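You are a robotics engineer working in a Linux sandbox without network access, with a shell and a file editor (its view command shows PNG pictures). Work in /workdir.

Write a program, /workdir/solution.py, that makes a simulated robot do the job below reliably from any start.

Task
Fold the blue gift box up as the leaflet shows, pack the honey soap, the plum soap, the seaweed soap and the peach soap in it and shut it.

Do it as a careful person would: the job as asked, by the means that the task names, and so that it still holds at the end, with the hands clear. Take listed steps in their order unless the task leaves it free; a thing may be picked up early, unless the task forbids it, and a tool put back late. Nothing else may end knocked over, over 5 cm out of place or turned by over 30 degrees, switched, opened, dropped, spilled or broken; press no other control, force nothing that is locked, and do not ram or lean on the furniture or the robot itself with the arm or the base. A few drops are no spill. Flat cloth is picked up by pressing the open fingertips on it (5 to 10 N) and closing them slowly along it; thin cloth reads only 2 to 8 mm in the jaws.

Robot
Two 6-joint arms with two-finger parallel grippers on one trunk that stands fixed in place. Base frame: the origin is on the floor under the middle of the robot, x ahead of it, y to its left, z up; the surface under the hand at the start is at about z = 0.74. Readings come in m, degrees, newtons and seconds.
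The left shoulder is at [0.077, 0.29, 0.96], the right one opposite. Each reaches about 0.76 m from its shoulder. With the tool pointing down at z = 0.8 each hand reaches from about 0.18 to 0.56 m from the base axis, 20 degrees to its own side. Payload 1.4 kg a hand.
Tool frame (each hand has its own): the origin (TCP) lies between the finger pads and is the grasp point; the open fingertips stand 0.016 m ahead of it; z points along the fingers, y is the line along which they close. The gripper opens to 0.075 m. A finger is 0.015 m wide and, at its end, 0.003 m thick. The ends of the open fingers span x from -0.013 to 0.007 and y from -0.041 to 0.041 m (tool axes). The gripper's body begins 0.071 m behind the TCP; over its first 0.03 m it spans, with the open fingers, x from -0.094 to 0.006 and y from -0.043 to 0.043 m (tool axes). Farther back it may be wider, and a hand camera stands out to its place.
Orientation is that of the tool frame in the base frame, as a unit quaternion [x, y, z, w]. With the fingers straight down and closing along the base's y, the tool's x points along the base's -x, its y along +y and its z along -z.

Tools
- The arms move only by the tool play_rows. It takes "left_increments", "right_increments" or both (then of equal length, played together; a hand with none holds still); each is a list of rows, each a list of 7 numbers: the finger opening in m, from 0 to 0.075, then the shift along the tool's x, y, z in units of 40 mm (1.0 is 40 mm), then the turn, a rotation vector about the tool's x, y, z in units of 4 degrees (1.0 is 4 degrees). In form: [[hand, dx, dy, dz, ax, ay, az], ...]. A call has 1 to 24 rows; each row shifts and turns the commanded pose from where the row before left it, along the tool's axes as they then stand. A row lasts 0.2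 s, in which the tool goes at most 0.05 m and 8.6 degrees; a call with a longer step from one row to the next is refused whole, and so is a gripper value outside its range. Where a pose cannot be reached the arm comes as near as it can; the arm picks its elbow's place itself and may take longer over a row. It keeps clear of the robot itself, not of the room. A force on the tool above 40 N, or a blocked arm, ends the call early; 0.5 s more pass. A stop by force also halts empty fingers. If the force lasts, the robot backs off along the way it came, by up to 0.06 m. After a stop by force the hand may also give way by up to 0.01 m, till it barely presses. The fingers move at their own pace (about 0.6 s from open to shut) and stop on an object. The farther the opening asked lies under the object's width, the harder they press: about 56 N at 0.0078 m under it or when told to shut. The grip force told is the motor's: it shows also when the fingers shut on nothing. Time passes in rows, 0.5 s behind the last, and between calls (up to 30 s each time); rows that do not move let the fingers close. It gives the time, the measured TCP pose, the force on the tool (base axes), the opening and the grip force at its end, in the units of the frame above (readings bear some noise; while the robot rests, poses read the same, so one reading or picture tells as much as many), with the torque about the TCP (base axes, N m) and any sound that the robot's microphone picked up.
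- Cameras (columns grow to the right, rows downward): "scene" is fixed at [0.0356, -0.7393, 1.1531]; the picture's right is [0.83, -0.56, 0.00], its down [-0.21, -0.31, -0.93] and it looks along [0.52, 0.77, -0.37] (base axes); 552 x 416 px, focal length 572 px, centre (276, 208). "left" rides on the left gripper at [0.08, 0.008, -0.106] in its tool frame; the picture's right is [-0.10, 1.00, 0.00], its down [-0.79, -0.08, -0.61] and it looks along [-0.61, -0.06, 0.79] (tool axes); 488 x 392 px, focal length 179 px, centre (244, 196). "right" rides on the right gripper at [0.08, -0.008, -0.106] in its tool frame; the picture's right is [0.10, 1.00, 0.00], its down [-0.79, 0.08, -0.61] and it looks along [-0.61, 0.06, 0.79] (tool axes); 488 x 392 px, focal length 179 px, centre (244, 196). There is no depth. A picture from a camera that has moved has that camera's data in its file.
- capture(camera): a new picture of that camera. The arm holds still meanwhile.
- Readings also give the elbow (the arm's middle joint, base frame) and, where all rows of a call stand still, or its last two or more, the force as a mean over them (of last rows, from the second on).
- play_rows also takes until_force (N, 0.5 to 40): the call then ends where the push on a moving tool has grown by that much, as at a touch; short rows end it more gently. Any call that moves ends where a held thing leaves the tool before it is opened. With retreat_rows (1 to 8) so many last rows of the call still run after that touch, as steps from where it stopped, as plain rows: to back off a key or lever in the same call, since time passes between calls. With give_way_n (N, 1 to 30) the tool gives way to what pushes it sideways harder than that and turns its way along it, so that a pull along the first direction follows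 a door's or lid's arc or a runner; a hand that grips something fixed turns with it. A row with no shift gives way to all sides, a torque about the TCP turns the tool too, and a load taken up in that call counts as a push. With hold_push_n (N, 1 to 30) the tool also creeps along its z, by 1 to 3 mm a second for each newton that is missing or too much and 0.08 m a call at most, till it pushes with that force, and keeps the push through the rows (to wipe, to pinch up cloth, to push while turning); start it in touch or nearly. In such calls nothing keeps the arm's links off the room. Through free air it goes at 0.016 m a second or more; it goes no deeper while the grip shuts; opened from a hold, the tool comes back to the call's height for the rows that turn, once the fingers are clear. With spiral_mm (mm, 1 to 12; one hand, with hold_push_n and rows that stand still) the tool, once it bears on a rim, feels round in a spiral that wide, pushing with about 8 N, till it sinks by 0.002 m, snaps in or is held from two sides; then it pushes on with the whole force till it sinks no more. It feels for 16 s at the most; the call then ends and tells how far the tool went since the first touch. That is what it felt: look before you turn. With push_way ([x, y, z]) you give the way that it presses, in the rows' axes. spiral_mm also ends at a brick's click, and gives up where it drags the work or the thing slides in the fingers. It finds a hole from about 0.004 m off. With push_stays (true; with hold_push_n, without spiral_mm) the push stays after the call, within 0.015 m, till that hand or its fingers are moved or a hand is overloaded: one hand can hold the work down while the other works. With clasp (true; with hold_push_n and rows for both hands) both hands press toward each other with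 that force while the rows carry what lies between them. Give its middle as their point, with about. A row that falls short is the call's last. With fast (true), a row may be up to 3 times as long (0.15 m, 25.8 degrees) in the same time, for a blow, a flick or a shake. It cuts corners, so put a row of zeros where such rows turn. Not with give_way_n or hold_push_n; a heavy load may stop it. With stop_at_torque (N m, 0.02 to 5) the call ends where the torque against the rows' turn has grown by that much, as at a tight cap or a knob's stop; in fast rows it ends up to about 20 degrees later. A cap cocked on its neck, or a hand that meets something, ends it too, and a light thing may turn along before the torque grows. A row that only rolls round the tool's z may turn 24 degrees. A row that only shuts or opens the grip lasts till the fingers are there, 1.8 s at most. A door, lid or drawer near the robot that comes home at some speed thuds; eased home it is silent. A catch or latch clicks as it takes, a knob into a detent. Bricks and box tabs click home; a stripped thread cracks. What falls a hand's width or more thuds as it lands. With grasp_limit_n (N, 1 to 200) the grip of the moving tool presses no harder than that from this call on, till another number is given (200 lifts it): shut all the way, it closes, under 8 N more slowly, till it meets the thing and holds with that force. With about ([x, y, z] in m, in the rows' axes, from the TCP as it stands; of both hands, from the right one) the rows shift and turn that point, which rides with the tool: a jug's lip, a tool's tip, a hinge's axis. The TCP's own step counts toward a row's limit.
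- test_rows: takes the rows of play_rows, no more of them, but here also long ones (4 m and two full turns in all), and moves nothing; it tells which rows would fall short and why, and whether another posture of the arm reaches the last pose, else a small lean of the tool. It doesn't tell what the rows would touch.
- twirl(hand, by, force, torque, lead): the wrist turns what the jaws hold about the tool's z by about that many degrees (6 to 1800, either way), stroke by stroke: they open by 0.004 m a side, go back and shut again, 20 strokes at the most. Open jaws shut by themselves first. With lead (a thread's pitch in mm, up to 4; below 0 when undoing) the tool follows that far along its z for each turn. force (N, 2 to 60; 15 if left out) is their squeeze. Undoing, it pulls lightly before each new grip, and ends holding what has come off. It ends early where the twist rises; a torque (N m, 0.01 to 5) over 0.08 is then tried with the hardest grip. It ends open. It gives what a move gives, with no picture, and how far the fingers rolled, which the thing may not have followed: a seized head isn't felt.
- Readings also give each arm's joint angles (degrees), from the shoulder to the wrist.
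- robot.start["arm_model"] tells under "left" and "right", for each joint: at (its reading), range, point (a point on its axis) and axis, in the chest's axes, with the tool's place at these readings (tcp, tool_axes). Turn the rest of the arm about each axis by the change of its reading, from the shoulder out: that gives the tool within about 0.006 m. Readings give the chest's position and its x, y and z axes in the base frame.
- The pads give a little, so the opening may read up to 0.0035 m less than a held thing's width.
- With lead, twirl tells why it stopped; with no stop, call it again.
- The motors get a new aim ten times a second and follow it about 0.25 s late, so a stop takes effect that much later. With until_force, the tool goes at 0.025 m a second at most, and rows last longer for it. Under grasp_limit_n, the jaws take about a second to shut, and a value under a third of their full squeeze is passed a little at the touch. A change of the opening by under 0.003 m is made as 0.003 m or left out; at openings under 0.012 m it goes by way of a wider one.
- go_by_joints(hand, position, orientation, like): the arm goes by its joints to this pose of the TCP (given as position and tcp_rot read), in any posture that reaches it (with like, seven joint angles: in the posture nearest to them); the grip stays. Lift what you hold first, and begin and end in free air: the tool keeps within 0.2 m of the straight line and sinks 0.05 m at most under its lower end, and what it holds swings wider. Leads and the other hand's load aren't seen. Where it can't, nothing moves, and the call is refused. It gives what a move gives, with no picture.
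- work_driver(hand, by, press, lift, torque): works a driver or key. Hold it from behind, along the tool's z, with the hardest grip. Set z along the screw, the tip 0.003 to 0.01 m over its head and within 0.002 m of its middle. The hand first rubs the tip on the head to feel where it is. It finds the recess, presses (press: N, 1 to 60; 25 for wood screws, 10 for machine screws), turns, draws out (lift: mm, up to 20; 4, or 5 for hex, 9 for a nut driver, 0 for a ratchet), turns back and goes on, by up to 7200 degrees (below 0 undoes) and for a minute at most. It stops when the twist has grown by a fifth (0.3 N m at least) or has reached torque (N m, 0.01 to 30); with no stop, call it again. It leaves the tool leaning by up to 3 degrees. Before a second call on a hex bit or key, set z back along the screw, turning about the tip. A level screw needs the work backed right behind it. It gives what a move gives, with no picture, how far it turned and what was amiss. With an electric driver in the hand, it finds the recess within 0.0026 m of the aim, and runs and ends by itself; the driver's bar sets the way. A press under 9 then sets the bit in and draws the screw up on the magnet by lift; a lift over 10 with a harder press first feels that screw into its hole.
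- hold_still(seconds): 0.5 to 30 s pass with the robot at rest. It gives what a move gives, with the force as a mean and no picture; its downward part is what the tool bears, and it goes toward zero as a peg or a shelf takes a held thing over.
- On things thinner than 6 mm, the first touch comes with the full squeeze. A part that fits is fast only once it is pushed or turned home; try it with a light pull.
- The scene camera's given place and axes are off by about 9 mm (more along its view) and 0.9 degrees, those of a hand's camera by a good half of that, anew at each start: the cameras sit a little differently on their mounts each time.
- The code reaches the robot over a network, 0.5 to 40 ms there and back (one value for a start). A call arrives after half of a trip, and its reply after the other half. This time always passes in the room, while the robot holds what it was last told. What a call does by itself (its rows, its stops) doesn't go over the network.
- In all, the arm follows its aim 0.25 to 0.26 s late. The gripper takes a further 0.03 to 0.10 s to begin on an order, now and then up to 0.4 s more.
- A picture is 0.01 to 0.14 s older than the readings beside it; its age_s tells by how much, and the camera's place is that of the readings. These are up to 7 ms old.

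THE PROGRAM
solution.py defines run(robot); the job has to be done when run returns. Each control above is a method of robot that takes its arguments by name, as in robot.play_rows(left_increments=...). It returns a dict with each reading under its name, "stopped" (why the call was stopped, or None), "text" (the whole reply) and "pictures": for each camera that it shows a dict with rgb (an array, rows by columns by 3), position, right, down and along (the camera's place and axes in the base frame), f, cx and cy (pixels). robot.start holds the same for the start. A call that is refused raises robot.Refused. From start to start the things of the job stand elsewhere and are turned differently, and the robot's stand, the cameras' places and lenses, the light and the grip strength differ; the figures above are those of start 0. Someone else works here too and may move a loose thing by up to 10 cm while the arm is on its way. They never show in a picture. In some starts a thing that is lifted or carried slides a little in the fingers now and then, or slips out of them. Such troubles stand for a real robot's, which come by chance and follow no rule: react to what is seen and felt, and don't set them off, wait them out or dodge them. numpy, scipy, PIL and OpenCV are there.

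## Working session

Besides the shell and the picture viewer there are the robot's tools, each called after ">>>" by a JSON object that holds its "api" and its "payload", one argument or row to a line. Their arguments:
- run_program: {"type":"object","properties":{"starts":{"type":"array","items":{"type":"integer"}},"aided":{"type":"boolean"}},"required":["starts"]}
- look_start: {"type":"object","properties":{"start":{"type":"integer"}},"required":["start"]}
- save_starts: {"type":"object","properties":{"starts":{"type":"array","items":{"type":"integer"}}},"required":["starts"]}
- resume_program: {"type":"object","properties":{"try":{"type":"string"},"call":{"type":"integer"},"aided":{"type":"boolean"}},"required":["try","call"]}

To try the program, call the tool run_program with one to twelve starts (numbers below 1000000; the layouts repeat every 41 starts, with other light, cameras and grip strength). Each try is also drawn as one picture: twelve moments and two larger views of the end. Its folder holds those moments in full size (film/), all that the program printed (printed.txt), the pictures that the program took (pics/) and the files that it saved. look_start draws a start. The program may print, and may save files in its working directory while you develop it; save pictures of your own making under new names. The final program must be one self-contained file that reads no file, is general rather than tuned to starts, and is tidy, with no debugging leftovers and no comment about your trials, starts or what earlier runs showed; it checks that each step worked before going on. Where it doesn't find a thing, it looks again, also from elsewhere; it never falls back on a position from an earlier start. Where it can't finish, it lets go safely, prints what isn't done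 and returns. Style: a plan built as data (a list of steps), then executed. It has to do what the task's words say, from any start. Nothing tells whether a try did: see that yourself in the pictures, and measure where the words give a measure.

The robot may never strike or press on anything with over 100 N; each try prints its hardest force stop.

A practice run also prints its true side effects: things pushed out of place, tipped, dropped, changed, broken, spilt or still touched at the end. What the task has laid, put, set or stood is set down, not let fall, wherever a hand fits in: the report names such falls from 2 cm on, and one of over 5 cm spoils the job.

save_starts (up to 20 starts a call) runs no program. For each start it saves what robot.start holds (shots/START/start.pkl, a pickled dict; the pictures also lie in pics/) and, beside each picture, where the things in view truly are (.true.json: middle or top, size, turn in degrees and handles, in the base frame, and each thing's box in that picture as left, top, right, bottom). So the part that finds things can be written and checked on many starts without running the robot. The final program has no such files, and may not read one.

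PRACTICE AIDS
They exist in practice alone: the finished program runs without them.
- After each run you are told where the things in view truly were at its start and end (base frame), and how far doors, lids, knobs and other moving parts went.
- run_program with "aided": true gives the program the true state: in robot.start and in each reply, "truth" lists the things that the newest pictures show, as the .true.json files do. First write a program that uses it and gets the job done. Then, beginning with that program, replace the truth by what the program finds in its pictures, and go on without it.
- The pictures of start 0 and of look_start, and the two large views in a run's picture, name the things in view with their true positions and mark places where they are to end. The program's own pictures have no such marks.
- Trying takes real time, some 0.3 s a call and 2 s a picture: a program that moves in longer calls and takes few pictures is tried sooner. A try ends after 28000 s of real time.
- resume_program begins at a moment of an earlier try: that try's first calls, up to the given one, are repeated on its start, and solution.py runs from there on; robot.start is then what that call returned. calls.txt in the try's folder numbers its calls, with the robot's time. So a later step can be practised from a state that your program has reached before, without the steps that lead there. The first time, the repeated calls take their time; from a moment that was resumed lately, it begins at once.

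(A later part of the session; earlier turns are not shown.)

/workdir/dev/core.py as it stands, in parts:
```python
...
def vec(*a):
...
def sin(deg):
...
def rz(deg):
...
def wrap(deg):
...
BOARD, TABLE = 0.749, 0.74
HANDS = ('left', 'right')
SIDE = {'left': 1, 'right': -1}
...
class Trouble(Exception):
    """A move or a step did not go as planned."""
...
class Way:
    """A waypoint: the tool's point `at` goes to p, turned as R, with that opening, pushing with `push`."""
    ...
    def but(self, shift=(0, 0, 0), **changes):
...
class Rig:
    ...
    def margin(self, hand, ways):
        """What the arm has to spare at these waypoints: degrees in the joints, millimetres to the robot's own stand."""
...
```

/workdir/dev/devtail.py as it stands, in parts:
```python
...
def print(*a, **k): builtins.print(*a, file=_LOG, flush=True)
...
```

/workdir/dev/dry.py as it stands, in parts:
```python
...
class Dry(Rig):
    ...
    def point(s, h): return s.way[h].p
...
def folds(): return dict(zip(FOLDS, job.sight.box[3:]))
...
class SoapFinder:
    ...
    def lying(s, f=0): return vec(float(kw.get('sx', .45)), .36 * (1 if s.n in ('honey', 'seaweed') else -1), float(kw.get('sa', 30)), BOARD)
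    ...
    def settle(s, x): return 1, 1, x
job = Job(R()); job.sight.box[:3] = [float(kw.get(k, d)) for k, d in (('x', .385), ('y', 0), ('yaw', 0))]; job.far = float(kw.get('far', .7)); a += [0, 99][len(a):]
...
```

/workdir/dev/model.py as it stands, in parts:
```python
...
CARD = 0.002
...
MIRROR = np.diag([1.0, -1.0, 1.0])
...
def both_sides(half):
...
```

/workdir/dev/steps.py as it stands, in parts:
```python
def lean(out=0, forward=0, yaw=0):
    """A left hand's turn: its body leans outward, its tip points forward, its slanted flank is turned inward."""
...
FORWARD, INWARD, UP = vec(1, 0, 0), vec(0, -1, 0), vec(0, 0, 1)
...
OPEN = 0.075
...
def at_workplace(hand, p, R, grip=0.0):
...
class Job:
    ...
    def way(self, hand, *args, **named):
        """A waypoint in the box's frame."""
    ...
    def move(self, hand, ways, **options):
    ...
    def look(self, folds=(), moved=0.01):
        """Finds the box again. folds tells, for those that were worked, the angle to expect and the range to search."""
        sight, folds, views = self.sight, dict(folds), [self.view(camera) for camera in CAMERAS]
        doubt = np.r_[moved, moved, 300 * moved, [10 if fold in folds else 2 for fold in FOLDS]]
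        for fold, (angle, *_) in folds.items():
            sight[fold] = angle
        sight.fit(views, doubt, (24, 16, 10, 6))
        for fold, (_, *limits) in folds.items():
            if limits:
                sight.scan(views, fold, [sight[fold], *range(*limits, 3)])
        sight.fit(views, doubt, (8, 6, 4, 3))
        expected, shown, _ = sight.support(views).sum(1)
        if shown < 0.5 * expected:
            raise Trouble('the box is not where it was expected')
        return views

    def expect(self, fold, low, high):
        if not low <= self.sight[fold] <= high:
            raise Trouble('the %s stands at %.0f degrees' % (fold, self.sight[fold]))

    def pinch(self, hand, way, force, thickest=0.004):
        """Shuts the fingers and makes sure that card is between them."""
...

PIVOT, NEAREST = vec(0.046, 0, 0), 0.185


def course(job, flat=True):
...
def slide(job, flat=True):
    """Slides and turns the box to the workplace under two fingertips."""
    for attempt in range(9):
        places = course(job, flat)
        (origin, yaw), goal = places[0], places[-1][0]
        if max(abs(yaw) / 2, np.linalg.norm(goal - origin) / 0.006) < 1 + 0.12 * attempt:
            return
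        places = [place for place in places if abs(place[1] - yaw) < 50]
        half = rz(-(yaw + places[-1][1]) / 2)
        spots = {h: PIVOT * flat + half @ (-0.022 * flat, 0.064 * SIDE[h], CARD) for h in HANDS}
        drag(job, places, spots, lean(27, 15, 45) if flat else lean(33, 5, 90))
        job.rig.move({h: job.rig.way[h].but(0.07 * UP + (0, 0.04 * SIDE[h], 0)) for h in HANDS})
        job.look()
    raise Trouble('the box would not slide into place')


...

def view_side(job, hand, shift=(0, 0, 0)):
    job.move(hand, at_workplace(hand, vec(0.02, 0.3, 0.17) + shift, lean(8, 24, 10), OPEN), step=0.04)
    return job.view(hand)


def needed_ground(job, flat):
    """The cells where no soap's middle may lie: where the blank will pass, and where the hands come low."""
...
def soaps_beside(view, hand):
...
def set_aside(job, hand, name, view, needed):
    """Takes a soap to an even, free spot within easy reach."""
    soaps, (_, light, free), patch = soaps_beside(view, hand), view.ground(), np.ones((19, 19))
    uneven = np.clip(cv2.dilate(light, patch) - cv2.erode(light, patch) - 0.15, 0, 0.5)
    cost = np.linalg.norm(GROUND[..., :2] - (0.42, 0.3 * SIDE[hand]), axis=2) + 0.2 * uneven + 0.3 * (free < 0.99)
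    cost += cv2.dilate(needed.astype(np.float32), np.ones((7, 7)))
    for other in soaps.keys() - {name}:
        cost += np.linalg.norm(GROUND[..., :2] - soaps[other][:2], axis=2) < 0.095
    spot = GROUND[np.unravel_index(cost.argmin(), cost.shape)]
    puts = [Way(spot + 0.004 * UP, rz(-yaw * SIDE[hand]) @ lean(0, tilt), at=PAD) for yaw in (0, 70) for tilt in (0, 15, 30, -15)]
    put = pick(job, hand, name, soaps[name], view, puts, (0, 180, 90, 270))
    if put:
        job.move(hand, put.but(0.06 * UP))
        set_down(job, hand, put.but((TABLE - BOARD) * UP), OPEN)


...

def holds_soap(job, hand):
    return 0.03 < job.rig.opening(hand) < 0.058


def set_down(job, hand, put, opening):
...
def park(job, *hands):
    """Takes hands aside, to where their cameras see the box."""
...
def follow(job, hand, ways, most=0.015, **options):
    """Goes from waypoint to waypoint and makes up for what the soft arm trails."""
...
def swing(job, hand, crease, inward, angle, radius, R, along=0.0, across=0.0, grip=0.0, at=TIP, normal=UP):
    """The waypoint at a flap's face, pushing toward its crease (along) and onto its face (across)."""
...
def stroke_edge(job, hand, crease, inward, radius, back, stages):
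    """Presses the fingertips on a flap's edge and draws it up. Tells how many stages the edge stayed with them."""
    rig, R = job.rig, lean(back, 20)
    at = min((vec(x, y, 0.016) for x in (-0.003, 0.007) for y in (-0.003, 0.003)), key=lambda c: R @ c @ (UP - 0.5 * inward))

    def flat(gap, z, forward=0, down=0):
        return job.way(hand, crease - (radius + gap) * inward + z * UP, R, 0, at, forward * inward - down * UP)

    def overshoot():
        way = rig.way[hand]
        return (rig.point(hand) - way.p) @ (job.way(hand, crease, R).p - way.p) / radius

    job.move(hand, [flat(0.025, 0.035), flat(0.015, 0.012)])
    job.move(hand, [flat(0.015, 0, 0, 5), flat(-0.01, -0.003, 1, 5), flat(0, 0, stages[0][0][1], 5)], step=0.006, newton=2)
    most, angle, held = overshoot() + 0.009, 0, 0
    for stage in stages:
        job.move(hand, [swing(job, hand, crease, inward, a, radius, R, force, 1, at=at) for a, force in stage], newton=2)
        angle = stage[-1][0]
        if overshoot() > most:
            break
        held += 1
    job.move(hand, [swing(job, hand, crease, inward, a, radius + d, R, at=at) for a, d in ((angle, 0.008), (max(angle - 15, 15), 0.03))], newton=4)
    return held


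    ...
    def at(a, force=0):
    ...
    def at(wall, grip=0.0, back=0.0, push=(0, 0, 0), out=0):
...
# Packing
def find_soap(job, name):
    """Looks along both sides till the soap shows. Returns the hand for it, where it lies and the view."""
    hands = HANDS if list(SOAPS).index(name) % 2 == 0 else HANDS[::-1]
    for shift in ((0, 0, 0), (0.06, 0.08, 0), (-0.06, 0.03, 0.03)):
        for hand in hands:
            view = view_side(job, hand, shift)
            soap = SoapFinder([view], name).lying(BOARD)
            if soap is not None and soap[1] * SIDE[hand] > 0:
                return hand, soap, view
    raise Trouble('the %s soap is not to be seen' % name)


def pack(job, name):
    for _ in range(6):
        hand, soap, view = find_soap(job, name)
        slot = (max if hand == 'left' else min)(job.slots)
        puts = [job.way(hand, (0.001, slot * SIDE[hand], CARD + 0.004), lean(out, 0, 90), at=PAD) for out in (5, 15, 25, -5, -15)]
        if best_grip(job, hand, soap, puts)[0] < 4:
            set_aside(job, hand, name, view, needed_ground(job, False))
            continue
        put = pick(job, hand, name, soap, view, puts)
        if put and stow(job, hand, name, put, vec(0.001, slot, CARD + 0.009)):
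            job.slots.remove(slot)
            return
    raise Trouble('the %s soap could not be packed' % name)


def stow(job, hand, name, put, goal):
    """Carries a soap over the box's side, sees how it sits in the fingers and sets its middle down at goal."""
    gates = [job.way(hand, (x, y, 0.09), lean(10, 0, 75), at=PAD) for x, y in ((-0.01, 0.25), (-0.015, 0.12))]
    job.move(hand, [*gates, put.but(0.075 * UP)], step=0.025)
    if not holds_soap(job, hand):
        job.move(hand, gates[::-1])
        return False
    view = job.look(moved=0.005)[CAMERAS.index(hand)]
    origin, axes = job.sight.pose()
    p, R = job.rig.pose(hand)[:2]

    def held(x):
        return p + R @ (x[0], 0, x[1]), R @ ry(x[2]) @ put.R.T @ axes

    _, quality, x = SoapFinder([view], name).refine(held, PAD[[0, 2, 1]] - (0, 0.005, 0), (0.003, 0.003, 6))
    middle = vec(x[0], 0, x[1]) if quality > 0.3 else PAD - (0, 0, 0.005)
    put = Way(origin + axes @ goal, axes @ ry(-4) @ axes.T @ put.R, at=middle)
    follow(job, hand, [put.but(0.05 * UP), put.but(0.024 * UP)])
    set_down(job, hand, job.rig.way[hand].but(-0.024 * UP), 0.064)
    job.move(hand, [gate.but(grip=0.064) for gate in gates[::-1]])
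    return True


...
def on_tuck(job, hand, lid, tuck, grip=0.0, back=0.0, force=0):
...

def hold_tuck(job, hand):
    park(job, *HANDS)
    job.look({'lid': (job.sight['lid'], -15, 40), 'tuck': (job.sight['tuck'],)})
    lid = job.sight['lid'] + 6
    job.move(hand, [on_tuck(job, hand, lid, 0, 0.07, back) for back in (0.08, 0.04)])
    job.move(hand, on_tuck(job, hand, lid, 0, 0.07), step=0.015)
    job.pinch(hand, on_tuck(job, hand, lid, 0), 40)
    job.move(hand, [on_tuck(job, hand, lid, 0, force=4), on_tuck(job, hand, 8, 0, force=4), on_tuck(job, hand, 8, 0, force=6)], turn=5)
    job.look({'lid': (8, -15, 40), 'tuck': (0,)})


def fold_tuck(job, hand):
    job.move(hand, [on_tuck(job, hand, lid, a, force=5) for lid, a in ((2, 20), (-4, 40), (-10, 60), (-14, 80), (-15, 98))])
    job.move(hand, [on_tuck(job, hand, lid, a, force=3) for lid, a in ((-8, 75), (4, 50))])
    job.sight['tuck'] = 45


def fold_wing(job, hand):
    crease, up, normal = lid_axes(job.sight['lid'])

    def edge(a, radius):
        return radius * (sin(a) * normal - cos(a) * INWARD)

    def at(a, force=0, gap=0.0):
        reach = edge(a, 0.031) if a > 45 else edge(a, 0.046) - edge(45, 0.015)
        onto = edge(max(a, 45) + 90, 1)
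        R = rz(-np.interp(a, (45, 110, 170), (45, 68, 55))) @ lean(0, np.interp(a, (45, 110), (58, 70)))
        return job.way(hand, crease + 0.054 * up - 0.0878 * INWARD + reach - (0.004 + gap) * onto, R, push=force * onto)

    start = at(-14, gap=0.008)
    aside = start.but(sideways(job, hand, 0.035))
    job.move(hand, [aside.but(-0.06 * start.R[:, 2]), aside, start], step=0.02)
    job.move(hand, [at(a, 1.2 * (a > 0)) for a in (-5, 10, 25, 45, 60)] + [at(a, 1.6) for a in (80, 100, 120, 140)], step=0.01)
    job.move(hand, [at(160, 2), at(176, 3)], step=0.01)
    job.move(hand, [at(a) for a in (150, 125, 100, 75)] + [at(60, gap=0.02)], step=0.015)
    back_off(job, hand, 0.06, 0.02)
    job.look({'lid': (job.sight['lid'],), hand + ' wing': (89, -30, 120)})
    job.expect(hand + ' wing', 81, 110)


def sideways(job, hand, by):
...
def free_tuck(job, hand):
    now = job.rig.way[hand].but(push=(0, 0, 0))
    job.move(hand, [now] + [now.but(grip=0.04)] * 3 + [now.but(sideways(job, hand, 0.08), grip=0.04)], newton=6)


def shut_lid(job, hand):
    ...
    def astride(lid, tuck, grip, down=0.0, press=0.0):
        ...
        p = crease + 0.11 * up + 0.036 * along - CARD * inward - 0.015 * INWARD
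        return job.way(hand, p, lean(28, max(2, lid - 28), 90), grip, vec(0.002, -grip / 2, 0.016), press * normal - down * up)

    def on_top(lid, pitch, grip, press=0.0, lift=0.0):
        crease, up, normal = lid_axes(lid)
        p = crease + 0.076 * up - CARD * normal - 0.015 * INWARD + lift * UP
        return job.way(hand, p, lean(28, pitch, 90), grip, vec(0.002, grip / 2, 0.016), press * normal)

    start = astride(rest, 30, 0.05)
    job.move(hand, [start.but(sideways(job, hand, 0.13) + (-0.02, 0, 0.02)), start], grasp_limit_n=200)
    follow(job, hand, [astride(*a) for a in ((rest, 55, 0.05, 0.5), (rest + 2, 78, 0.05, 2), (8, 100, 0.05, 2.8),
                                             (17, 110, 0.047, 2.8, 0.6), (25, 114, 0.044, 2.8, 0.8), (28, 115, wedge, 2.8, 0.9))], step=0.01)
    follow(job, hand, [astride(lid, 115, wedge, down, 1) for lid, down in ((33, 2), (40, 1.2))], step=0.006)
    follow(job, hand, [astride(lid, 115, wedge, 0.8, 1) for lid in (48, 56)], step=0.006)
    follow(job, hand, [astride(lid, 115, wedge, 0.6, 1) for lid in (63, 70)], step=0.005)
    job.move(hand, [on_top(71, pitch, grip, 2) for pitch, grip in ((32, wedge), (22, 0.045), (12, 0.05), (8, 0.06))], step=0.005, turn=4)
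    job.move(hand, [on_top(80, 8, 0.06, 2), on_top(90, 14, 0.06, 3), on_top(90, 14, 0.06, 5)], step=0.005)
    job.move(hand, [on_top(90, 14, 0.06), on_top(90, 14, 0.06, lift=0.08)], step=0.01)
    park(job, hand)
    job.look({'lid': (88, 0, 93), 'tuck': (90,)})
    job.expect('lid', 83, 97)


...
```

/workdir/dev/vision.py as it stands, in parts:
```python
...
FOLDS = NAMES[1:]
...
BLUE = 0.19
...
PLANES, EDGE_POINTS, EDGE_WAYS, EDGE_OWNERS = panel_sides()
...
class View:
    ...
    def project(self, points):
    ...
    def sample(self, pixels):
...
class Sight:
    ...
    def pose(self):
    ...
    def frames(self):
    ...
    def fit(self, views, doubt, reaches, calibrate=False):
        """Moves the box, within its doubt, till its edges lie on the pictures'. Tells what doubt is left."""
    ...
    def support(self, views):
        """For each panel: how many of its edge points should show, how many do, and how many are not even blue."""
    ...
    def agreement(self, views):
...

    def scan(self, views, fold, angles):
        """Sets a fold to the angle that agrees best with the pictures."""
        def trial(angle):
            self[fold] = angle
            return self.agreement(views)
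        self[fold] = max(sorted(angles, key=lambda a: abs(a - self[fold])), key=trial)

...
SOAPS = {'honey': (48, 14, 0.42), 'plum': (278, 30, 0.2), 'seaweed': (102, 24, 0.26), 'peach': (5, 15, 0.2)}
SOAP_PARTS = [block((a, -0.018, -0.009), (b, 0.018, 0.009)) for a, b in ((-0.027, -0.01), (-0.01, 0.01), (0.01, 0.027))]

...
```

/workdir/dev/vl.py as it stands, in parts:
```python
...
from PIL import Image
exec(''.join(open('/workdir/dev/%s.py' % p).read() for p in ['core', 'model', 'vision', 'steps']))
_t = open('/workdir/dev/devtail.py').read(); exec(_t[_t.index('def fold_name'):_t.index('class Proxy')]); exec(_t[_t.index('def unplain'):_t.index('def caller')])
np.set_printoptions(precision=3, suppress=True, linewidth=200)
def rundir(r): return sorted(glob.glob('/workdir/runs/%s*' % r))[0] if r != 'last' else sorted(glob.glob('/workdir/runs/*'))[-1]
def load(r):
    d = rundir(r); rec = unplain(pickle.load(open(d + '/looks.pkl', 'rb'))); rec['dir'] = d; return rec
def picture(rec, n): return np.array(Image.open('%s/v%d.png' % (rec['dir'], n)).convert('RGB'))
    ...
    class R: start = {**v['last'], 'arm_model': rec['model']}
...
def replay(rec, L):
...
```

View /workdir/runs/086_start18/film.png

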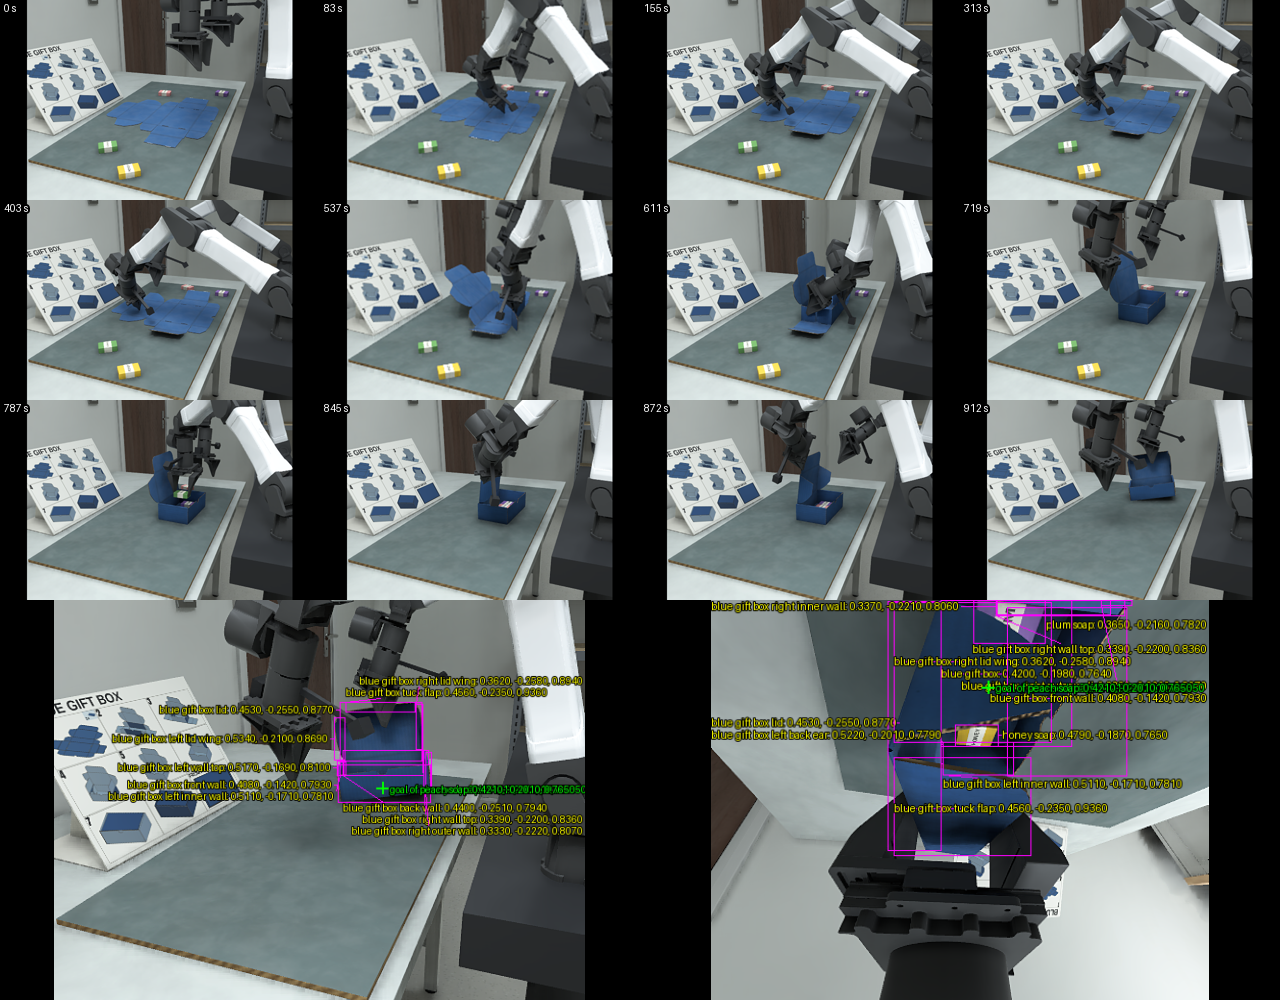

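```bash
cd /workdir; cat > dev/hist.py <<'E'
"""hist.py run first_call fold,fold: truth and estimate of folds at each look"""
import sys,glob,pickle,numpy as np
src=''.join(open('/workdir/dev/%s.py'%p).read() for p in ('core','model','vision')); exec(src)
def unplain(o):
    if isinstance(o, dict): return {k: unplain(v) for k, v in o.items()}
    if isinstance(o, tuple): return np.array(o[1]) if o[0]=='arr' else [unplain(v) for v in o[1]] if o[0]!='Way' else None
    return o
for d in sorted(glob.glob('/workdir/runs/%s*'%sys.argv[1])):
    rec=unplain(pickle.load(open(d+'/looks.pkl','rb'))); print(d[14:])
    for l in rec['looks']:
        if l['n']>=int(sys.argv[2]): print(l['n'],l['who'],*['%s %.0f/%s'%(f,l['after'][3+FOLDS.index(f)],l['truth'].get(f)) for f in sys.argv[3].split(',')])
E
python dev/hist.py 086_start18 500 "left wing,right wing,lid,tuck,left inner,left top"; dev/L 086_start18 37 40; dev/L 085 37 40 | grep fold_wing; dev/L 084 37 40 | grep fold_wing
```

```text
086_start18
507 hold_tuck:1315 left wing 1/0.1 right wing -28/-30.8 lid -9/None tuck -1/-1.3 left inner 90/93.1 left top 88/86.2
514 hold_tuck:1321 left wing 2/0.1 right wing -29/-30.8 lid 6/6.0 tuck 1/1.9 left inner 90/None left top 88/86.2
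522 fold_wing:1349 left wing 82/89.0 right wing -30/-30.8 lid 4/6.2 tuck 1/3.3 left inner 90/93.2 left top 88/86.1
527 hold_tuck:1315 left wing 84/89.0 right wing -29/-30.8 lid 1/None tuck 2/None left inner 90/93.2 left top 88/86.1
534 hold_tuck:1321 left wing 86/89.0 right wing -28/-30.8 lid 7/6.8 tuck 0/0.3 left inner 90/93.2 left top 88/86.1
542 fold_wing:1349 left wing 90/89.0 right wing 90/84.4 lid 5/7.3 tuck 1/0.8 left inner 90/93.2 left top 89/86.1
549 shut_lid:1365 left wing 88/81.6 right wing 90/84.3 lid 1/None tuck 48/46.9 left inner 90/93.2 left top 88/86.1
570 shut_lid:1391 left wing 88/83.0 right wing 90/84.2 lid 89/-8.1 tuck 94/88.3 left inner 90/83.5 left top 88/96.8
== 086_start18
STEP 37 fold the left wing #514
  m#515 fold_wing:1344 l [ 81 130 117] e[-2  2  0] F[ 2 -2 -2] g0.0/40 
  m#516 fold_wing:1345 l [ 28  67 111] e[0 1 1] F[ 2 -3  0] g0.0/39 
  m#517 fold_wing:1346 l [ 44  57 113] e[ 1  4 -1] F[ 4 -3 -1] g0.0/39 
  m#518 fold_wing:1347 l [ 36 124 112] e[-3  0 -3] F[1 0 0] g0.0/39 
  m#519 back_off:917 l [  2 164 161] e[ 0  1 -1] F[0 0 1] g0.0/40 
  L#522 t845 fold_wing:1349 (397 -8 -5.4) [-7.7 -0.  -0.4] q0.87/686 L=4 lw=82 !rt 87/93 !lw 82/89
STEP 38 let go #522
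  m#523 free_tuck:1359 r [  38 -146  186] e[-1 -1 -2] F[0 0 0] g40.1/0 
STEP 39 hold the tuck #523
  m#524 park:926 l [ 14 251 160] e[-2  0  1] F[ 1  0 -1] g0.0/39 r [  60 -227  160] e[-1 -3  0] F[0 0 0] g0.0/37 
  L#527 t850 hold_tuck:1315 (398 -9 -5.3) [-7.5 -0.6 -0.3] q0.86/1033 L=1 T=2 !rt 87/93
  m#528 hold_tuck:1317 l [ 41 106 186] e[ 0  1 -4] F[0 0 1] g70.0/0 
  m#529 hold_tuck:1318 l [ 41  66 186] e[ 0  1 -3] F[1 0 0] g70.0/0 
  m#530 hold_tuck:1319 l [ 41  66 186] e[ 1  1 -2] F[0 0 1] g1.0/51 
  m#531 hold_tuck:1320 l [ 38  66 186] e[ 2  1 -4] F[ 1  0 -5] g1.0/51 
  L#534 t860 hold_tuck:1321 (398 -9 -5.2) [-7.3  0.4 -0.2] q0.87/882 L=7 T=0
STEP 40 fold the right wing #534
  m#535 fold_wing:1344 r [  80 -130  117] e[-3 -3 -3] F[ 2  1 -1] g0.0/37 
  m#536 fold_wing:1345 r [ 27 -67 111] e[ 3 -4  2] F[ 3  4 -2] g0.0/37 
  m#537 fold_wing:1346 r [ 44 -57 113] e[ 4 -7  1] F[ 4  3 -1] g0.0/37 
  m#538 fold_wing:1347 r [  35 -124  112] e[-3  0 -3] F[0 0 0] g0.0/37 
  m#539 back_off:917 r [   2 -164  161] e[ 1 -1 -1] F[-2 -1  1] g0.0/37 
  L#542 t872 fold_wing:1349 (404 -2 -4.0) [-6.7 -0.2 -1. ] q0.85/836 L=5 rw=90 !rt 86/93 !rw 90/84
  m#406 fold_wing:1344 l [ 84 130 115] e[-3  2 -1] F[ 2 -1 -2] g0.0/43 
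  m#407 fold_wing:1345 l [ 31  67 113] e[1 1 3] F[ 3 -3 -2] g0.0/42 
  m#408 fold_wing:1346 l [ 48  57 114] e[3 4 3] F[ 4 -3 -2] g0.0/42 
  m#409 fold_wing:1347 l [ 39 124 113] e[-3 -2 -3] F[-1  1  2] g0.0/42 
  L#413 t636 fold_wing:1349 (397 1 -4.6) [ 1.4 -5.  -1.6] q0.80/882 L=2 lw=93
  m#426 fold_wing:1344 r [  83 -130  116] e[-1 -2  2] F[ 3  2 -3] g0.0/24 
  m#427 fold_wing:1345 r [ 29 -67 112] e[ 3 -3  3] F[ 3  4 -2] g0.0/24 
  m#428 fold_wing:1346 r [ 46 -57 113] e[ 4 -6  3] F[ 5  4 -2] g0.0/24 
  m#429 fold_wing:1347 r [  38 -124  113] e[-2  0 -3] F[0 0 0] g0.0/24 
  L#433 t664 fold_wing:1349 (403 7 -2.0) [ 0.9 -5.4 -1. ] q0.81/699 L=4 rw=85
```

```bash
cd /workdir
python - <<'E'
import re
p='/workdir/dev/steps.py'; s=open(p).read()
def rep(a,b,n=1):
    global s
    assert s.count(a)>=1,a
    s=s.replace(a,b) if n==0 else s.replace(a,b,n)
def between(a,b,new):
    global s
    i=s.index(a); j=s.index(b,i); s=s[:i]+new+s[j:]

between("        sight.fit(views, doubt, (24, 16, 10, 6))","    def expect(",'''        expected, fits = sight.box.copy(), []
        while len(fits) < 2 and not any(quality > 0.7 for _, quality, _ in fits):
            sight.box = expected.copy()
            if fits:
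                sight.search(views)
            sight.fit(views, doubt, (24, 16, 10, 6))
            for fold, (_, *limits) in folds.items():
                if limits:
                    sight.scan(views, fold, [sight[fold], *range(*limits, 3)])
            sight.fit(views, doubt, (8, 6, 4, 3))
            points, shown, _ = sight.support(views).sum(1)
            fits.append((sight.agreement(views), shown / (points + 10), sight.box))
        _, quality, sight.box = max(fits, key=lambda fit: fit[0])
        if quality < 0.5:
            sight.box = expected
            raise Trouble('the box is not where it was expected')
        return views

''')
rep("PIVOT, NEAREST = vec(0.046, 0, 0), 0.185\n","""PIVOT, NEAREST = vec(0.046, 0, 0), 0.185
SPOTS = [vec(x, y, CARD) for x, y in both_sides([(-0.086, 0), (-0.08, 0.114), (0, 0.126), (0.08, 0.114), (0.175, 0.112), (0.175, 0)])]
""")
between("        spots = {h: PIVOT * flat","def view_side",'''        drag(job, places, {h: min(SPOTS, key=lambda spot: np.linalg.norm(spot - PIVOT - half @ (-0.035, 0.125 * SIDE[h], 0)))
                           for h in HANDS})
        job.rig.move({h: job.rig.way[h].but(0.07 * UP + (0, 0.02 * SIDE[h], 0)) for h in HANDS})
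        job.look()
    raise Trouble('the box would not slide into place')


def drag(job, places, spots):
    """Takes the box through these places by two spots of it, and draws on till it is seen at the last."""
    def tip(hand, p):
        out = np.interp(p[1] * SIDE[hand], (0, 0.12), (25, 15))
        return at_workplace(hand, vec(0, 0, 0), lean(out, np.interp(p[0], (0.3, 0.6), (6, 26)), 45)).but(p=p)

    def drawing(way, shift):
        return way.but(push=down + 4.2 * shift / max(np.linalg.norm(shift), 0.004))

    rig, down = job.rig, -6 * UP
    paths = {h: [tip(h, o + rz(a) @ spots[h]) for o, a in places] for h in HANDS}
    rig.move({h: [p[0].but(0.08 * UP - 0.02 * p[0].R[:, 2]), p[0].but(0.015 * UP)] for h, p in paths.items()})
    rig.move({h: [p[0], p[0].but(push=down)] for h, p in paths.items()}, step=0.005)
    rig.move({h: [drawing(p[0], p[1].p - p[0].p)] + [drawing(b, b.p - a.p) for a, b in zip(p, p[1:])] for h, p in paths.items()}, step=0.012)
    job.sight.box[:3] = *places[-1][0][:2], places[-1][1]
    for attempt in range(3):
        job.look(moved=0.02)
        origin, axes = job.sight.pose()
        short = {h: p[-1].p - origin - axes @ spots[h] for h, p in paths.items()}
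        rests = {h: p[-1].but((rig.point(h) - p[-1].p) * (1, 1, 0)) for h, p in paths.items()}
        if attempt == 2 or not 0.005 < max(map(np.linalg.norm, short.values())) < 0.04:
            break
        rig.move({h: drawing(rests[h].but(short[h]), short[h]) for h in HANDS}, step=0.006)
    rig.move({h: [w.but(push=down), w, w.but(0.03 * UP)] for h, w in rests.items()})


''')
# soaps
between("    put = pick(job, hand, name, soaps[name], view","def holds_soap",'''    _, take, put = best_grip(job, hand, name, soaps, puts, (0, 180, 90, 270))
    if pick(job, hand, name, soaps[name], view, take):
        job.move(hand, put.but(0.06 * UP))
        set_down(job, hand, put.but((TABLE - BOARD) * UP), take.grip)


PAD = vec(-0.003, 0, 0.016)
FINGERS = np.array([(x, y, -0.014) for x in (-0.022, -0.006, 0.01) for y in (0, 0.009)])


def clearance(way, soaps):
    """The gap in millimetres between the open fingers and the nearest of these soaps."""
    finger = FINGERS + (0, way.grip / 2, 0)
    points = way.p + np.r_[finger, finger @ MIRROR] @ way.R.T
    gaps = [(abs((points - (*x[:2], 0)) @ rz(x[2]))[:, :2] - SOAP_SIZE / 2).max(1).min() for x in soaps]
    return 1000 * min(gaps, default=1)


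def best_grip(job, hand, name, soaps, puts, spins=(0, 180)):
    """Of the ways to take a soap and put it as in one of puts, the best: the room it leaves, how to take and to put it."""
    def options():
        for put in puts:
            for spin in spins:
                turn = wrap(soap[2] + spin - math.degrees(math.atan2(put.R[1, 1], put.R[0, 1])))
                take = Way(vec(*soap[:2], soap[3] + 0.004), rz(turn) @ put.R, at=PAD)
                room = job.rig.margin(hand, [take.but(0.075 * UP), take, put.but(0.08 * UP), put])
                for play in (0.021, 0.013):
                    take = take.but(grip=min(OPEN, SOAP_SIZE[spin // 90 % 2] + play))
                    gap = clearance(take, [x for other, x in soaps.items() if other != name])
                    yield (min(15, room) + 4 * min(5, gap) + 300 * play - 30 * take.R[2, 2] - 0.02 * abs(turn) - 100 * (room < 0),
                           min(room, gap + 1), take, put)
    soap = soaps[name]
    return max(options(), key=lambda option: option[0])[1:]


def pick(job, hand, name, soap, first, take):
    """Takes a soap up, after a second look from above. Tells whether it is in hand."""
    job.move(hand, take.but(0.07 * UP, grip=OPEN))
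    view = job.view(hand)
    seen = SoapFinder([view], name).lying(BOARD)
    if seen is None or np.linalg.norm(seen[:2] - soap[:2]) > 0.025 or abs(sin(seen[2] - soap[2])) > 0.4:
        return False
    both = SoapFinder([first, view], name)
    seen[3] = max((BOARD, TABLE), key=lambda floor: both.settle(vec(*seen[:3], floor))[0])
    seen = SoapFinder([view], name).settle(seen)[2]
    take = take.but(p=vec(*seen[:2], seen[3] + 0.004), R=rz(wrap(2 * (seen[2] - soap[2])) / 2) @ take.R)
    follow(job, hand, [take.but(0.035 * UP), take])
    take = job.rig.way[hand]
    job.move(hand, [take.but(grip=0)] * 6, grasp_limit_n=15)
    job.move(hand, take.but(0.07 * UP, grip=0), step=0.015)
    return holds_soap(job, hand)


''')
between("def find_soap(job, name):","def stow(",'''def find_soap(job, name):
    """Looks along both sides till the soap shows. Returns the hand for it, where the soaps lie there and the view."""
    hands = HANDS if list(SOAPS).index(name) % 2 == 0 else HANDS[::-1]
    for shift in ((0, 0, 0), (0.06, 0.08, 0), (-0.06, 0.03, 0.03)):
        for hand in hands:
            view = view_side(job, hand, shift)
            soaps = soaps_beside(view, hand)
            if name in soaps:
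                return hand, soaps, view
    raise Trouble('the %s soap is not to be seen' % name)


def pack(job, name):
    for _ in range(6):
        hand, soaps, view = find_soap(job, name)
        slot = (max if hand == 'left' else min)(job.slots)
        puts = [job.way(hand, (0.001, slot * SIDE[hand], CARD + 0.004), lean(out, 0, 90), at=PAD) for out in (5, 15, 25, -5, -15)]
        room, take, put = best_grip(job, hand, name, soaps, puts)
        if room < 4:
            set_aside(job, hand, name, view, needed_ground(job, False))
        elif pick(job, hand, name, soaps[name], view, take) and stow(job, hand, name, put, vec(0.001, slot, CARD + 0.009)):
            job.slots.remove(slot)
            return
    raise Trouble('the %s soap could not be packed' % name)


''')
rep("swing(job, hand, crease, inward, a, radius, R, force, 1, at=at)","swing(job, hand, crease, inward, a, radius, R, force, min(3.2, 0.6 + a / 4), at=at)")
open(p,'w').write(s)

p='/workdir/dev/vision.py'; s=open(p).read()
rep("    def scan(self, views, fold, angles):",'''    def search(self, views):
        """Sets the box, folded as it is, to the place nearby where most of it falls on blue."""
        (Rs, ts), origin = self.frames(), self.pose()[0]
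        points = (np.einsum('nij,nj->ni', Rs[EDGE_OWNERS], EDGE_POINTS - 0.004 * EDGE_WAYS) + ts[EDGE_OWNERS])[::5] - origin
        shifts = np.array([(x, y, 0) for x in range(-14, 15) for y in range(-14, 15)]) * 0.01

        def best_shift(turn):
            samples = [view.sample(view.project(origin + shifts[:, None] + points @ rz(turn).T)) for view in views]
            score = sum((np.where(s[..., 0] > BLUE, 1, -4) * s[..., 2]).sum(1) for s in samples)
            return score.max() - 0.1 * abs(turn), *shifts[score.argmax(), :2], turn

        self.box[:3] += max(map(best_shift, range(-60, 61, 5)))[1:]

    def scan(self, views, fold, angles):''')
rep("SOAP_PARTS = [","SOAP_SIZE = vec(0.054, 0.036)\nSOAP_PARTS = [")
open(p,'w').write(s)
E
cat dev/vl.py | head -40; sed -n 1,30p dev/dry.py
```

```text
"""vl.py run call [call..]: draws the model after the look that ended at that call; exec for rebuild()"""
import sys, glob, pickle, numpy as np
from PIL import Image
exec(''.join(open('/workdir/dev/%s.py' % p).read() for p in ['core', 'model', 'vision', 'steps']))
_t = open('/workdir/dev/devtail.py').read(); exec(_t[_t.index('def fold_name'):_t.index('class Proxy')]); exec(_t[_t.index('def unplain'):_t.index('def caller')])
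np.set_printoptions(precision=3, suppress=True, linewidth=200)
def rundir(r): return sorted(glob.glob('/workdir/runs/%s*' % r))[0] if r != 'last' else sorted(glob.glob('/workdir/runs/*'))[-1]
def load(r):
    d = rundir(r); rec = unplain(pickle.load(open(d + '/looks.pkl', 'rb'))); rec['dir'] = d; return rec
def picture(rec, n): return np.array(Image.open('%s/v%d.png' % (rec['dir'], n)).convert('RGB'))
def job_at(rec, n):
    v = rec['views'][n]
    class R: start = {**v['last'], 'arm_model': rec['model']}
    job = Job(R()); job.sight.errors = dict(v['errors'])
    for h in HANDS: job.rig.arm[h].errors = v['errors'][h][6:]
    return job
def view_at(rec, n):
    v = rec['views'][n]; job = job_at(rec, n); view = View(job.rig, v['camera'], {**v['pic'], 'rgb': picture(rec, n)}); view.place(v['errors'][v['camera']]); view.mask_arms(); return view
def replay(rec, L):
    job = job_at(rec, L['n']); views = {c: view_at(rec, L['n'] - 2 + k) for k, c in enumerate(CAMERAS)}; job.view = views.get; job.sight.box = L['before'].copy(); return job, list(views.values())
def draw(S, views, scale=1.3):
    ims = []
    for v in views:
        im = (255 * (v.rgb / 255) ** .75 * (.6 + .4 * v.layers[..., 2:])).astype(np.uint8); im = cv2.resize(im, None, fx=scale, fy=scale, interpolation=cv2.INTER_CUBIC)
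        ids, _, pix, _, clear, st, _ = v.edges(S.frames(), 2)
        for p, s in zip(pix, st.max(1) if len(st) else []): cv2.circle(im, tuple(((p + .5) * scale).round().astype(int)), 1, (0, 255, 0) if s > .5 else (255, 0, 0), -1)
        ims.append(im)
    return ims
def sheet(ims, cols=3):
    h, w = max(i.shape[0] for i in ims), max(i.shape[1] for i in ims); W = np.zeros((h * -(-len(ims) // cols), w * cols, 3), np.uint8)
    for k, i in enumerate(ims): W[h * (k // cols):h * (k // cols) + i.shape[0], w * (k % cols):w * (k % cols) + i.shape[1]] = i
    Image.fromarray(W).save('/workdir/v/a.png')
if __name__ == '__main__' and len(sys.argv) > 2 and sys.argv[0].endswith('vl.py'):
    rec = load(sys.argv[1]); ims = []
    for n in sys.argv[2:]:
        L = next(L for L in rec['looks'] if L['n'] == int(n)); job, views = replay(rec, L)
        try: job.look(L['folds'], **L['options'])
        except Trouble as e: print(e)
        print(n, job.sight.box[:3], {short(f): (round(job.sight[f]), round(L['truth'][f]) if f in L['truth'] else None) for f in FOLDS}); ims += draw(job.sight, views, 1.0)
    sheet(ims)
"""dry.py [first step] [last step] : follows the waypoints ideally and reports tight spots"""
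import sys, pickle; sys.path.insert(0, '/workdir/dev')
import numpy as np
from fitcoll import frames, gap, stack, centres
SP = np.load('/workdir/dev/spheres.npy'); SP[SP[:, 0] == 3, 4] += .006
kw = dict(x.split('=') for x in sys.argv[1:] if '=' in x); a = [int(x) for x in sys.argv[1:] if '=' not in x]
exec(''.join(open('/workdir/dev/%s.py' % p).read() for p in ['core', 'model', 'vision', 'steps']))
import cv2
def cloud(g, h):
    P = []; N = []
    for s in (1, -1):
        for d in np.linspace(0.022, .087, 8):
            for x in np.linspace(.007, -.003 - 1.045 * d, 6):
                for y in (g / 2, g / 2 + .003 + .27 * d * (1 - .5 * (.007 - x) / .1)): P.append((x, s * y, .016 - d)); N.append('finger')
    for x in np.linspace(-.094, .006, 6):
        for y in np.linspace(-.047, .047, 7):
            for z in (-.071, -.1): P.append((x, y, z)); N.append('palm')
    for x in (-.014, .014):
        for y in (-.014, .014):
            for z in (-.014, .014): P.append((.085 + x, y + .008 * SIDE[h], -.11 + z)); N.append('cam')
    for x in np.linspace(0, .08, 6): P.append((x, 0, -.105)); N.append('rod')
    return np.array(P), N
def panel_dist(P, folds):
    out = {}
    for n, (R, t) in panel_frames(folds).items():
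        L = (P - t) @ R; poly = (np.array(PANELS[n][3]) * 1000).astype(np.float32)
        d = np.array([max(0, -cv2.pointPolygonTest(poly, (float(x * 1000), float(y * 1000)), True)) for x, y in L[:, :2]]) / 1000
        out[n] = np.hypot(d, L[:, 2] - .001)
    return out
LOW = []
```

```bash
cd /workdir; python - <<'E'
p='/workdir/dev/steps.py'; s=open(p).read()
def rep(a,b):
    global s
    assert s.count(a)==1,a
    s=s.replace(a,b)
def between(a,b,new):
    global s
    i=s.index(a); j=s.index(b,i); s=s[:i]+new+s[j:]
between("def hold_tuck(job, hand):","def fold_wing(",'''def hold_tuck(job, hand):
    """Takes the tuck from the side and bears down along the lid, so that the box stays where it is."""
    park(job, *HANDS)
    job.look({'lid': (job.sight['lid'], -15, 40), 'tuck': (job.sight['tuck'],)})
    lid, tuck = job.sight['lid'] + 3, job.sight['tuck']
    grip = np.interp(tuck, (10, 45), (0.06, 0.03))
    job.move(hand, [on_tuck(job, hand, lid, tuck, grip, back) for back in (0.08, 0.04)])
    job.move(hand, on_tuck(job, hand, lid, tuck, grip), step=0.015)
    job.pinch(hand, on_tuck(job, hand, lid, tuck), 40)
    job.move(hand, [on_tuck(job, hand, lid, tuck, force=4), on_tuck(job, hand, -3, 0, force=5), on_tuck(job, hand, -3, 0, force=8)], turn=5)
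    job.look({'lid': (-3, -15, 40), 'tuck': (0,)})


def fold_tuck(job, hand):
    job.move(hand, [on_tuck(job, hand, lid, a, force=5) for lid, a in ((-4, 20), (-7, 40), (-10, 60), (-14, 80), (-15, 98))])
    job.move(hand, [on_tuck(job, hand, lid, a, force=3) for lid, a in ((-8, 75), (2, 45))])
    job.sight['tuck'] = 45


''')
rep("    job.move(hand, [at(160, 2), at(176, 3)], step=0.01)\n","    job.move(hand, [at(160, 2.5), at(178, 4.5)], step=0.01)\n")
rep("job.expect(hand + ' wing', 81, 110)","job.expect(hand + ' wing', 76, 110)")
rep("[now.but(grip=0.04)] * 3 + [now.but(sideways(job, hand, 0.08), grip=0.04)], newton=6)","[now.but(grip=0.022)] * 3 + [now.but(sideways(job, hand, 0.05) - 0.04 * now.R[:, 2], grip=0.022)], newton=6)")
between("    start = astride(rest, 30, 0.05)","    job.move(hand, [on_top(71",'''    start = astride(rest, 30, 0.05)
    path = [start.but(sideways(job, hand, 0.13) + (-0.02, 0, 0.02)), start]
    job.move(hand, path, grasp_limit_n=200)
    for stage in (((rest, 55, 0.05, 0.5), (rest + 2, 78, 0.05, 2), (8, 100, 0.05, 2.8), (17, 110, 0.047, 2.8, 0.6), (25, 114, 0.044, 2.8, 0.8),
                   (28, 115, wedge, 2.8, 0.9)), ((33, 115, wedge, 2, 1), (40, 115, wedge, 1.2, 1)),
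                  ((48, 115, wedge, 0.8, 1), (56, 115, wedge, 0.8, 1)), ((63, 115, wedge, 0.6, 1), (70, 115, wedge, 0.6, 1))):
        path += [astride(*a) for a in stage]
        follow(job, hand, path[-len(stage):], most=0.012, step=0.007)
        if (job.rig.point(hand) - path[-1].p)[2] > 0.009:
            job.move(hand, path[-2::-1], step=0.012)
            raise Trouble('the lid catches on the box')
''')
open(p,'w').write(s)
E
cat > /tmp/t.py <<'E'
exec(open('/workdir/dev/vl.py').read().split("if __name__")[0])
import time
rec=load('086_start6'); L=rec['looks'][-1]; job,views=replay(rec,L); t=time.time(); job.look(L['folds'],**L['options']); print(job.sight.box[:3],L['box']['centre'],L['box']['yaw']+90,time.time()-t)
rec=load('086_start18'); rng=np.random.default_rng(0)
for L in rec['looks'][2:-1:4]:
    job,views=replay(rec,L); job.sight.box[:3]+=rng.uniform(-1,1,3)*(.09,.09,35); t=time.time()
    try: job.look(L['folds'],**L['options'])
    except Trouble as e: print(e)
    d=job.sight.box-L['after']; print(L['who'],(d[:3]*(1000,1000,1)).round(1),abs(d[3:]).max().round(),round(time.time()-t,1))
E
python /tmp/t.py; python dev/dry.py 36 43 | tail -n 20
```

```text
[   0.51     0.09  -127.897] [0.506, 0.094, 0.75] 232.0 0.8077292442321777
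slide:787 [-0. -0.  0.] 0.0 0.7
pry:979 [ 0. -0. -0.] 0.0 0.8
pry:979 [ 0.   0.5 -0. ] 0.0 0.2
pry:979 [ 0.  -0.1  0. ] 0.0 0.9
pinch_front:1039 [-0.  0. -0.] 0.0 0.9
fold_ear:1150 [ 0.   1.2 -0. ] 98.0 0.5
fold_ear:1150 [ 0.  0. -0.] 0.0 1.9
roll_side:1209 [0.1 0.  0. ] 0.0 0.8
release:1115 [-0.  0. -0.] 0.0 0.8
the box is not where it was expected
stow:1283 [87.3 30.9 10.3] 2.0 0.6
hold_tuck:1315 [0. 0. 0.] 0.0 1.1
36 hold the tuck
37 fold the left wing
38 let go
39 hold the tuck
40 fold the right wing
41 fold the tuck
    fold_tuck 1368 {'l J4': 0}
    fold_tuck 1369 {'l J4': 7}
42 let go
43 shut the lid
    follow 975 {'r palm/tuck': 2}
    follow 975 {'r palm/tuck': 7}
```

```bash
cd /workdir; cat > dev/S <<'E'
#!/usr/bin/env python
"""S run: one compact line of key results per try, then its anomalies"""
import sys,glob,re
for d in sorted(glob.glob('/workdir/runs/%s*'%sys.argv[1])):
    L=open(d+'/log.txt').read().split('\n'); out=[]; odd=[]; k=0
    for l in L:
        if l.startswith('STEP'): k=int(l.split()[1]); out.append([k,0,''])
        elif l.startswith('  L#'):
            out[-1][1]+=1; t=l.split(' q')[1].split(' !'); out[-1][2]=','.join(t[0].split()[1:]).replace('=','')
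            for b in t[1:]:
                n,v=b.split()[0],b.split()[1].split('/')
                if abs(float(v[0])-float(v[1]))>9: odd.append('%d:%s'%(k,b.replace(' ','')))
            if float(t[0][:4])<.72: odd.append('%d:q%s'%(k,t[0][:4]))
            if 'TILT' in l: odd.append('%d:TILT%s'%(k,l.split('TILT ')[1].split()[0]))
        elif 'NOTE' in l and 'click' not in l and 'held thing' not in l: odd.append('%d:%s'%(k,l.strip()[5:90]))
        elif 'NOTE' in l and 'click' in l: out[-1][2]+='c'*l.count('click')
        elif l.startswith('  soap'): out[-1][2]=re.sub(r'\s+',',',l[7:].replace('.]',']').replace('. ',' ').replace('[ ','['))
        elif l.startswith(('FAILED','DONE','  END','RETRY')): odd.append('\n    %d:%s'%(k,l.strip()[:230]))
    print('==',d.split('/')[-1],' '.join('%d%s:%s'%(k,'x%d'%n if n>1 else '',v) for k,n,v in out if (v or n>1)))
    print('   ',' '.join(dict.fromkeys(odd)))
E
chmod +x dev/S; dev/S 086_start18; python dev/mk.py help=0
```

```text
== 086_start18 3x3: 4:ri23 5:li22 6x12:rw25 7:B19,L4,rw24 8x2:F42 9:B54,L-8,F43,rw23 11:F91,lfe-37,rfe-36,B53 13:F89,L-8,rfe94 14:B33,L-7,rbe97 17:F89,L-7,lfe92 18:B31,L-5,lbe87 19:B92,L-9,lbe94 21:L-10,rw-28 22:ro89,rt17,ri108 24:cc 27:lo88,lt18,li110 30:cc 32:[-0,58,11],0.0,0 33:[,2,-60,11],1.0,0 34:[1,19,11],0.0,0 35:[,3,-20,11],0.0,0 36x2:L6,T1 37:L4,lw82 39x2:L7,T0 40:L5,rw90 43x2:L89,T94
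    43:L89/-8 43:q0.00 43:TILT8 
    43:FAILED Trouble('the box is not where it was expected') [('shut_lid', 1391), ('logged_look', 1494)] 
    43:END lt=97 li=84 F=90 ro=90 rt=93 lbe=90 ri=86 B=89 lw=83 rw=84 L=-8 T=88 [[0.42, -0.198, 0.764], -164.0, 8]
```

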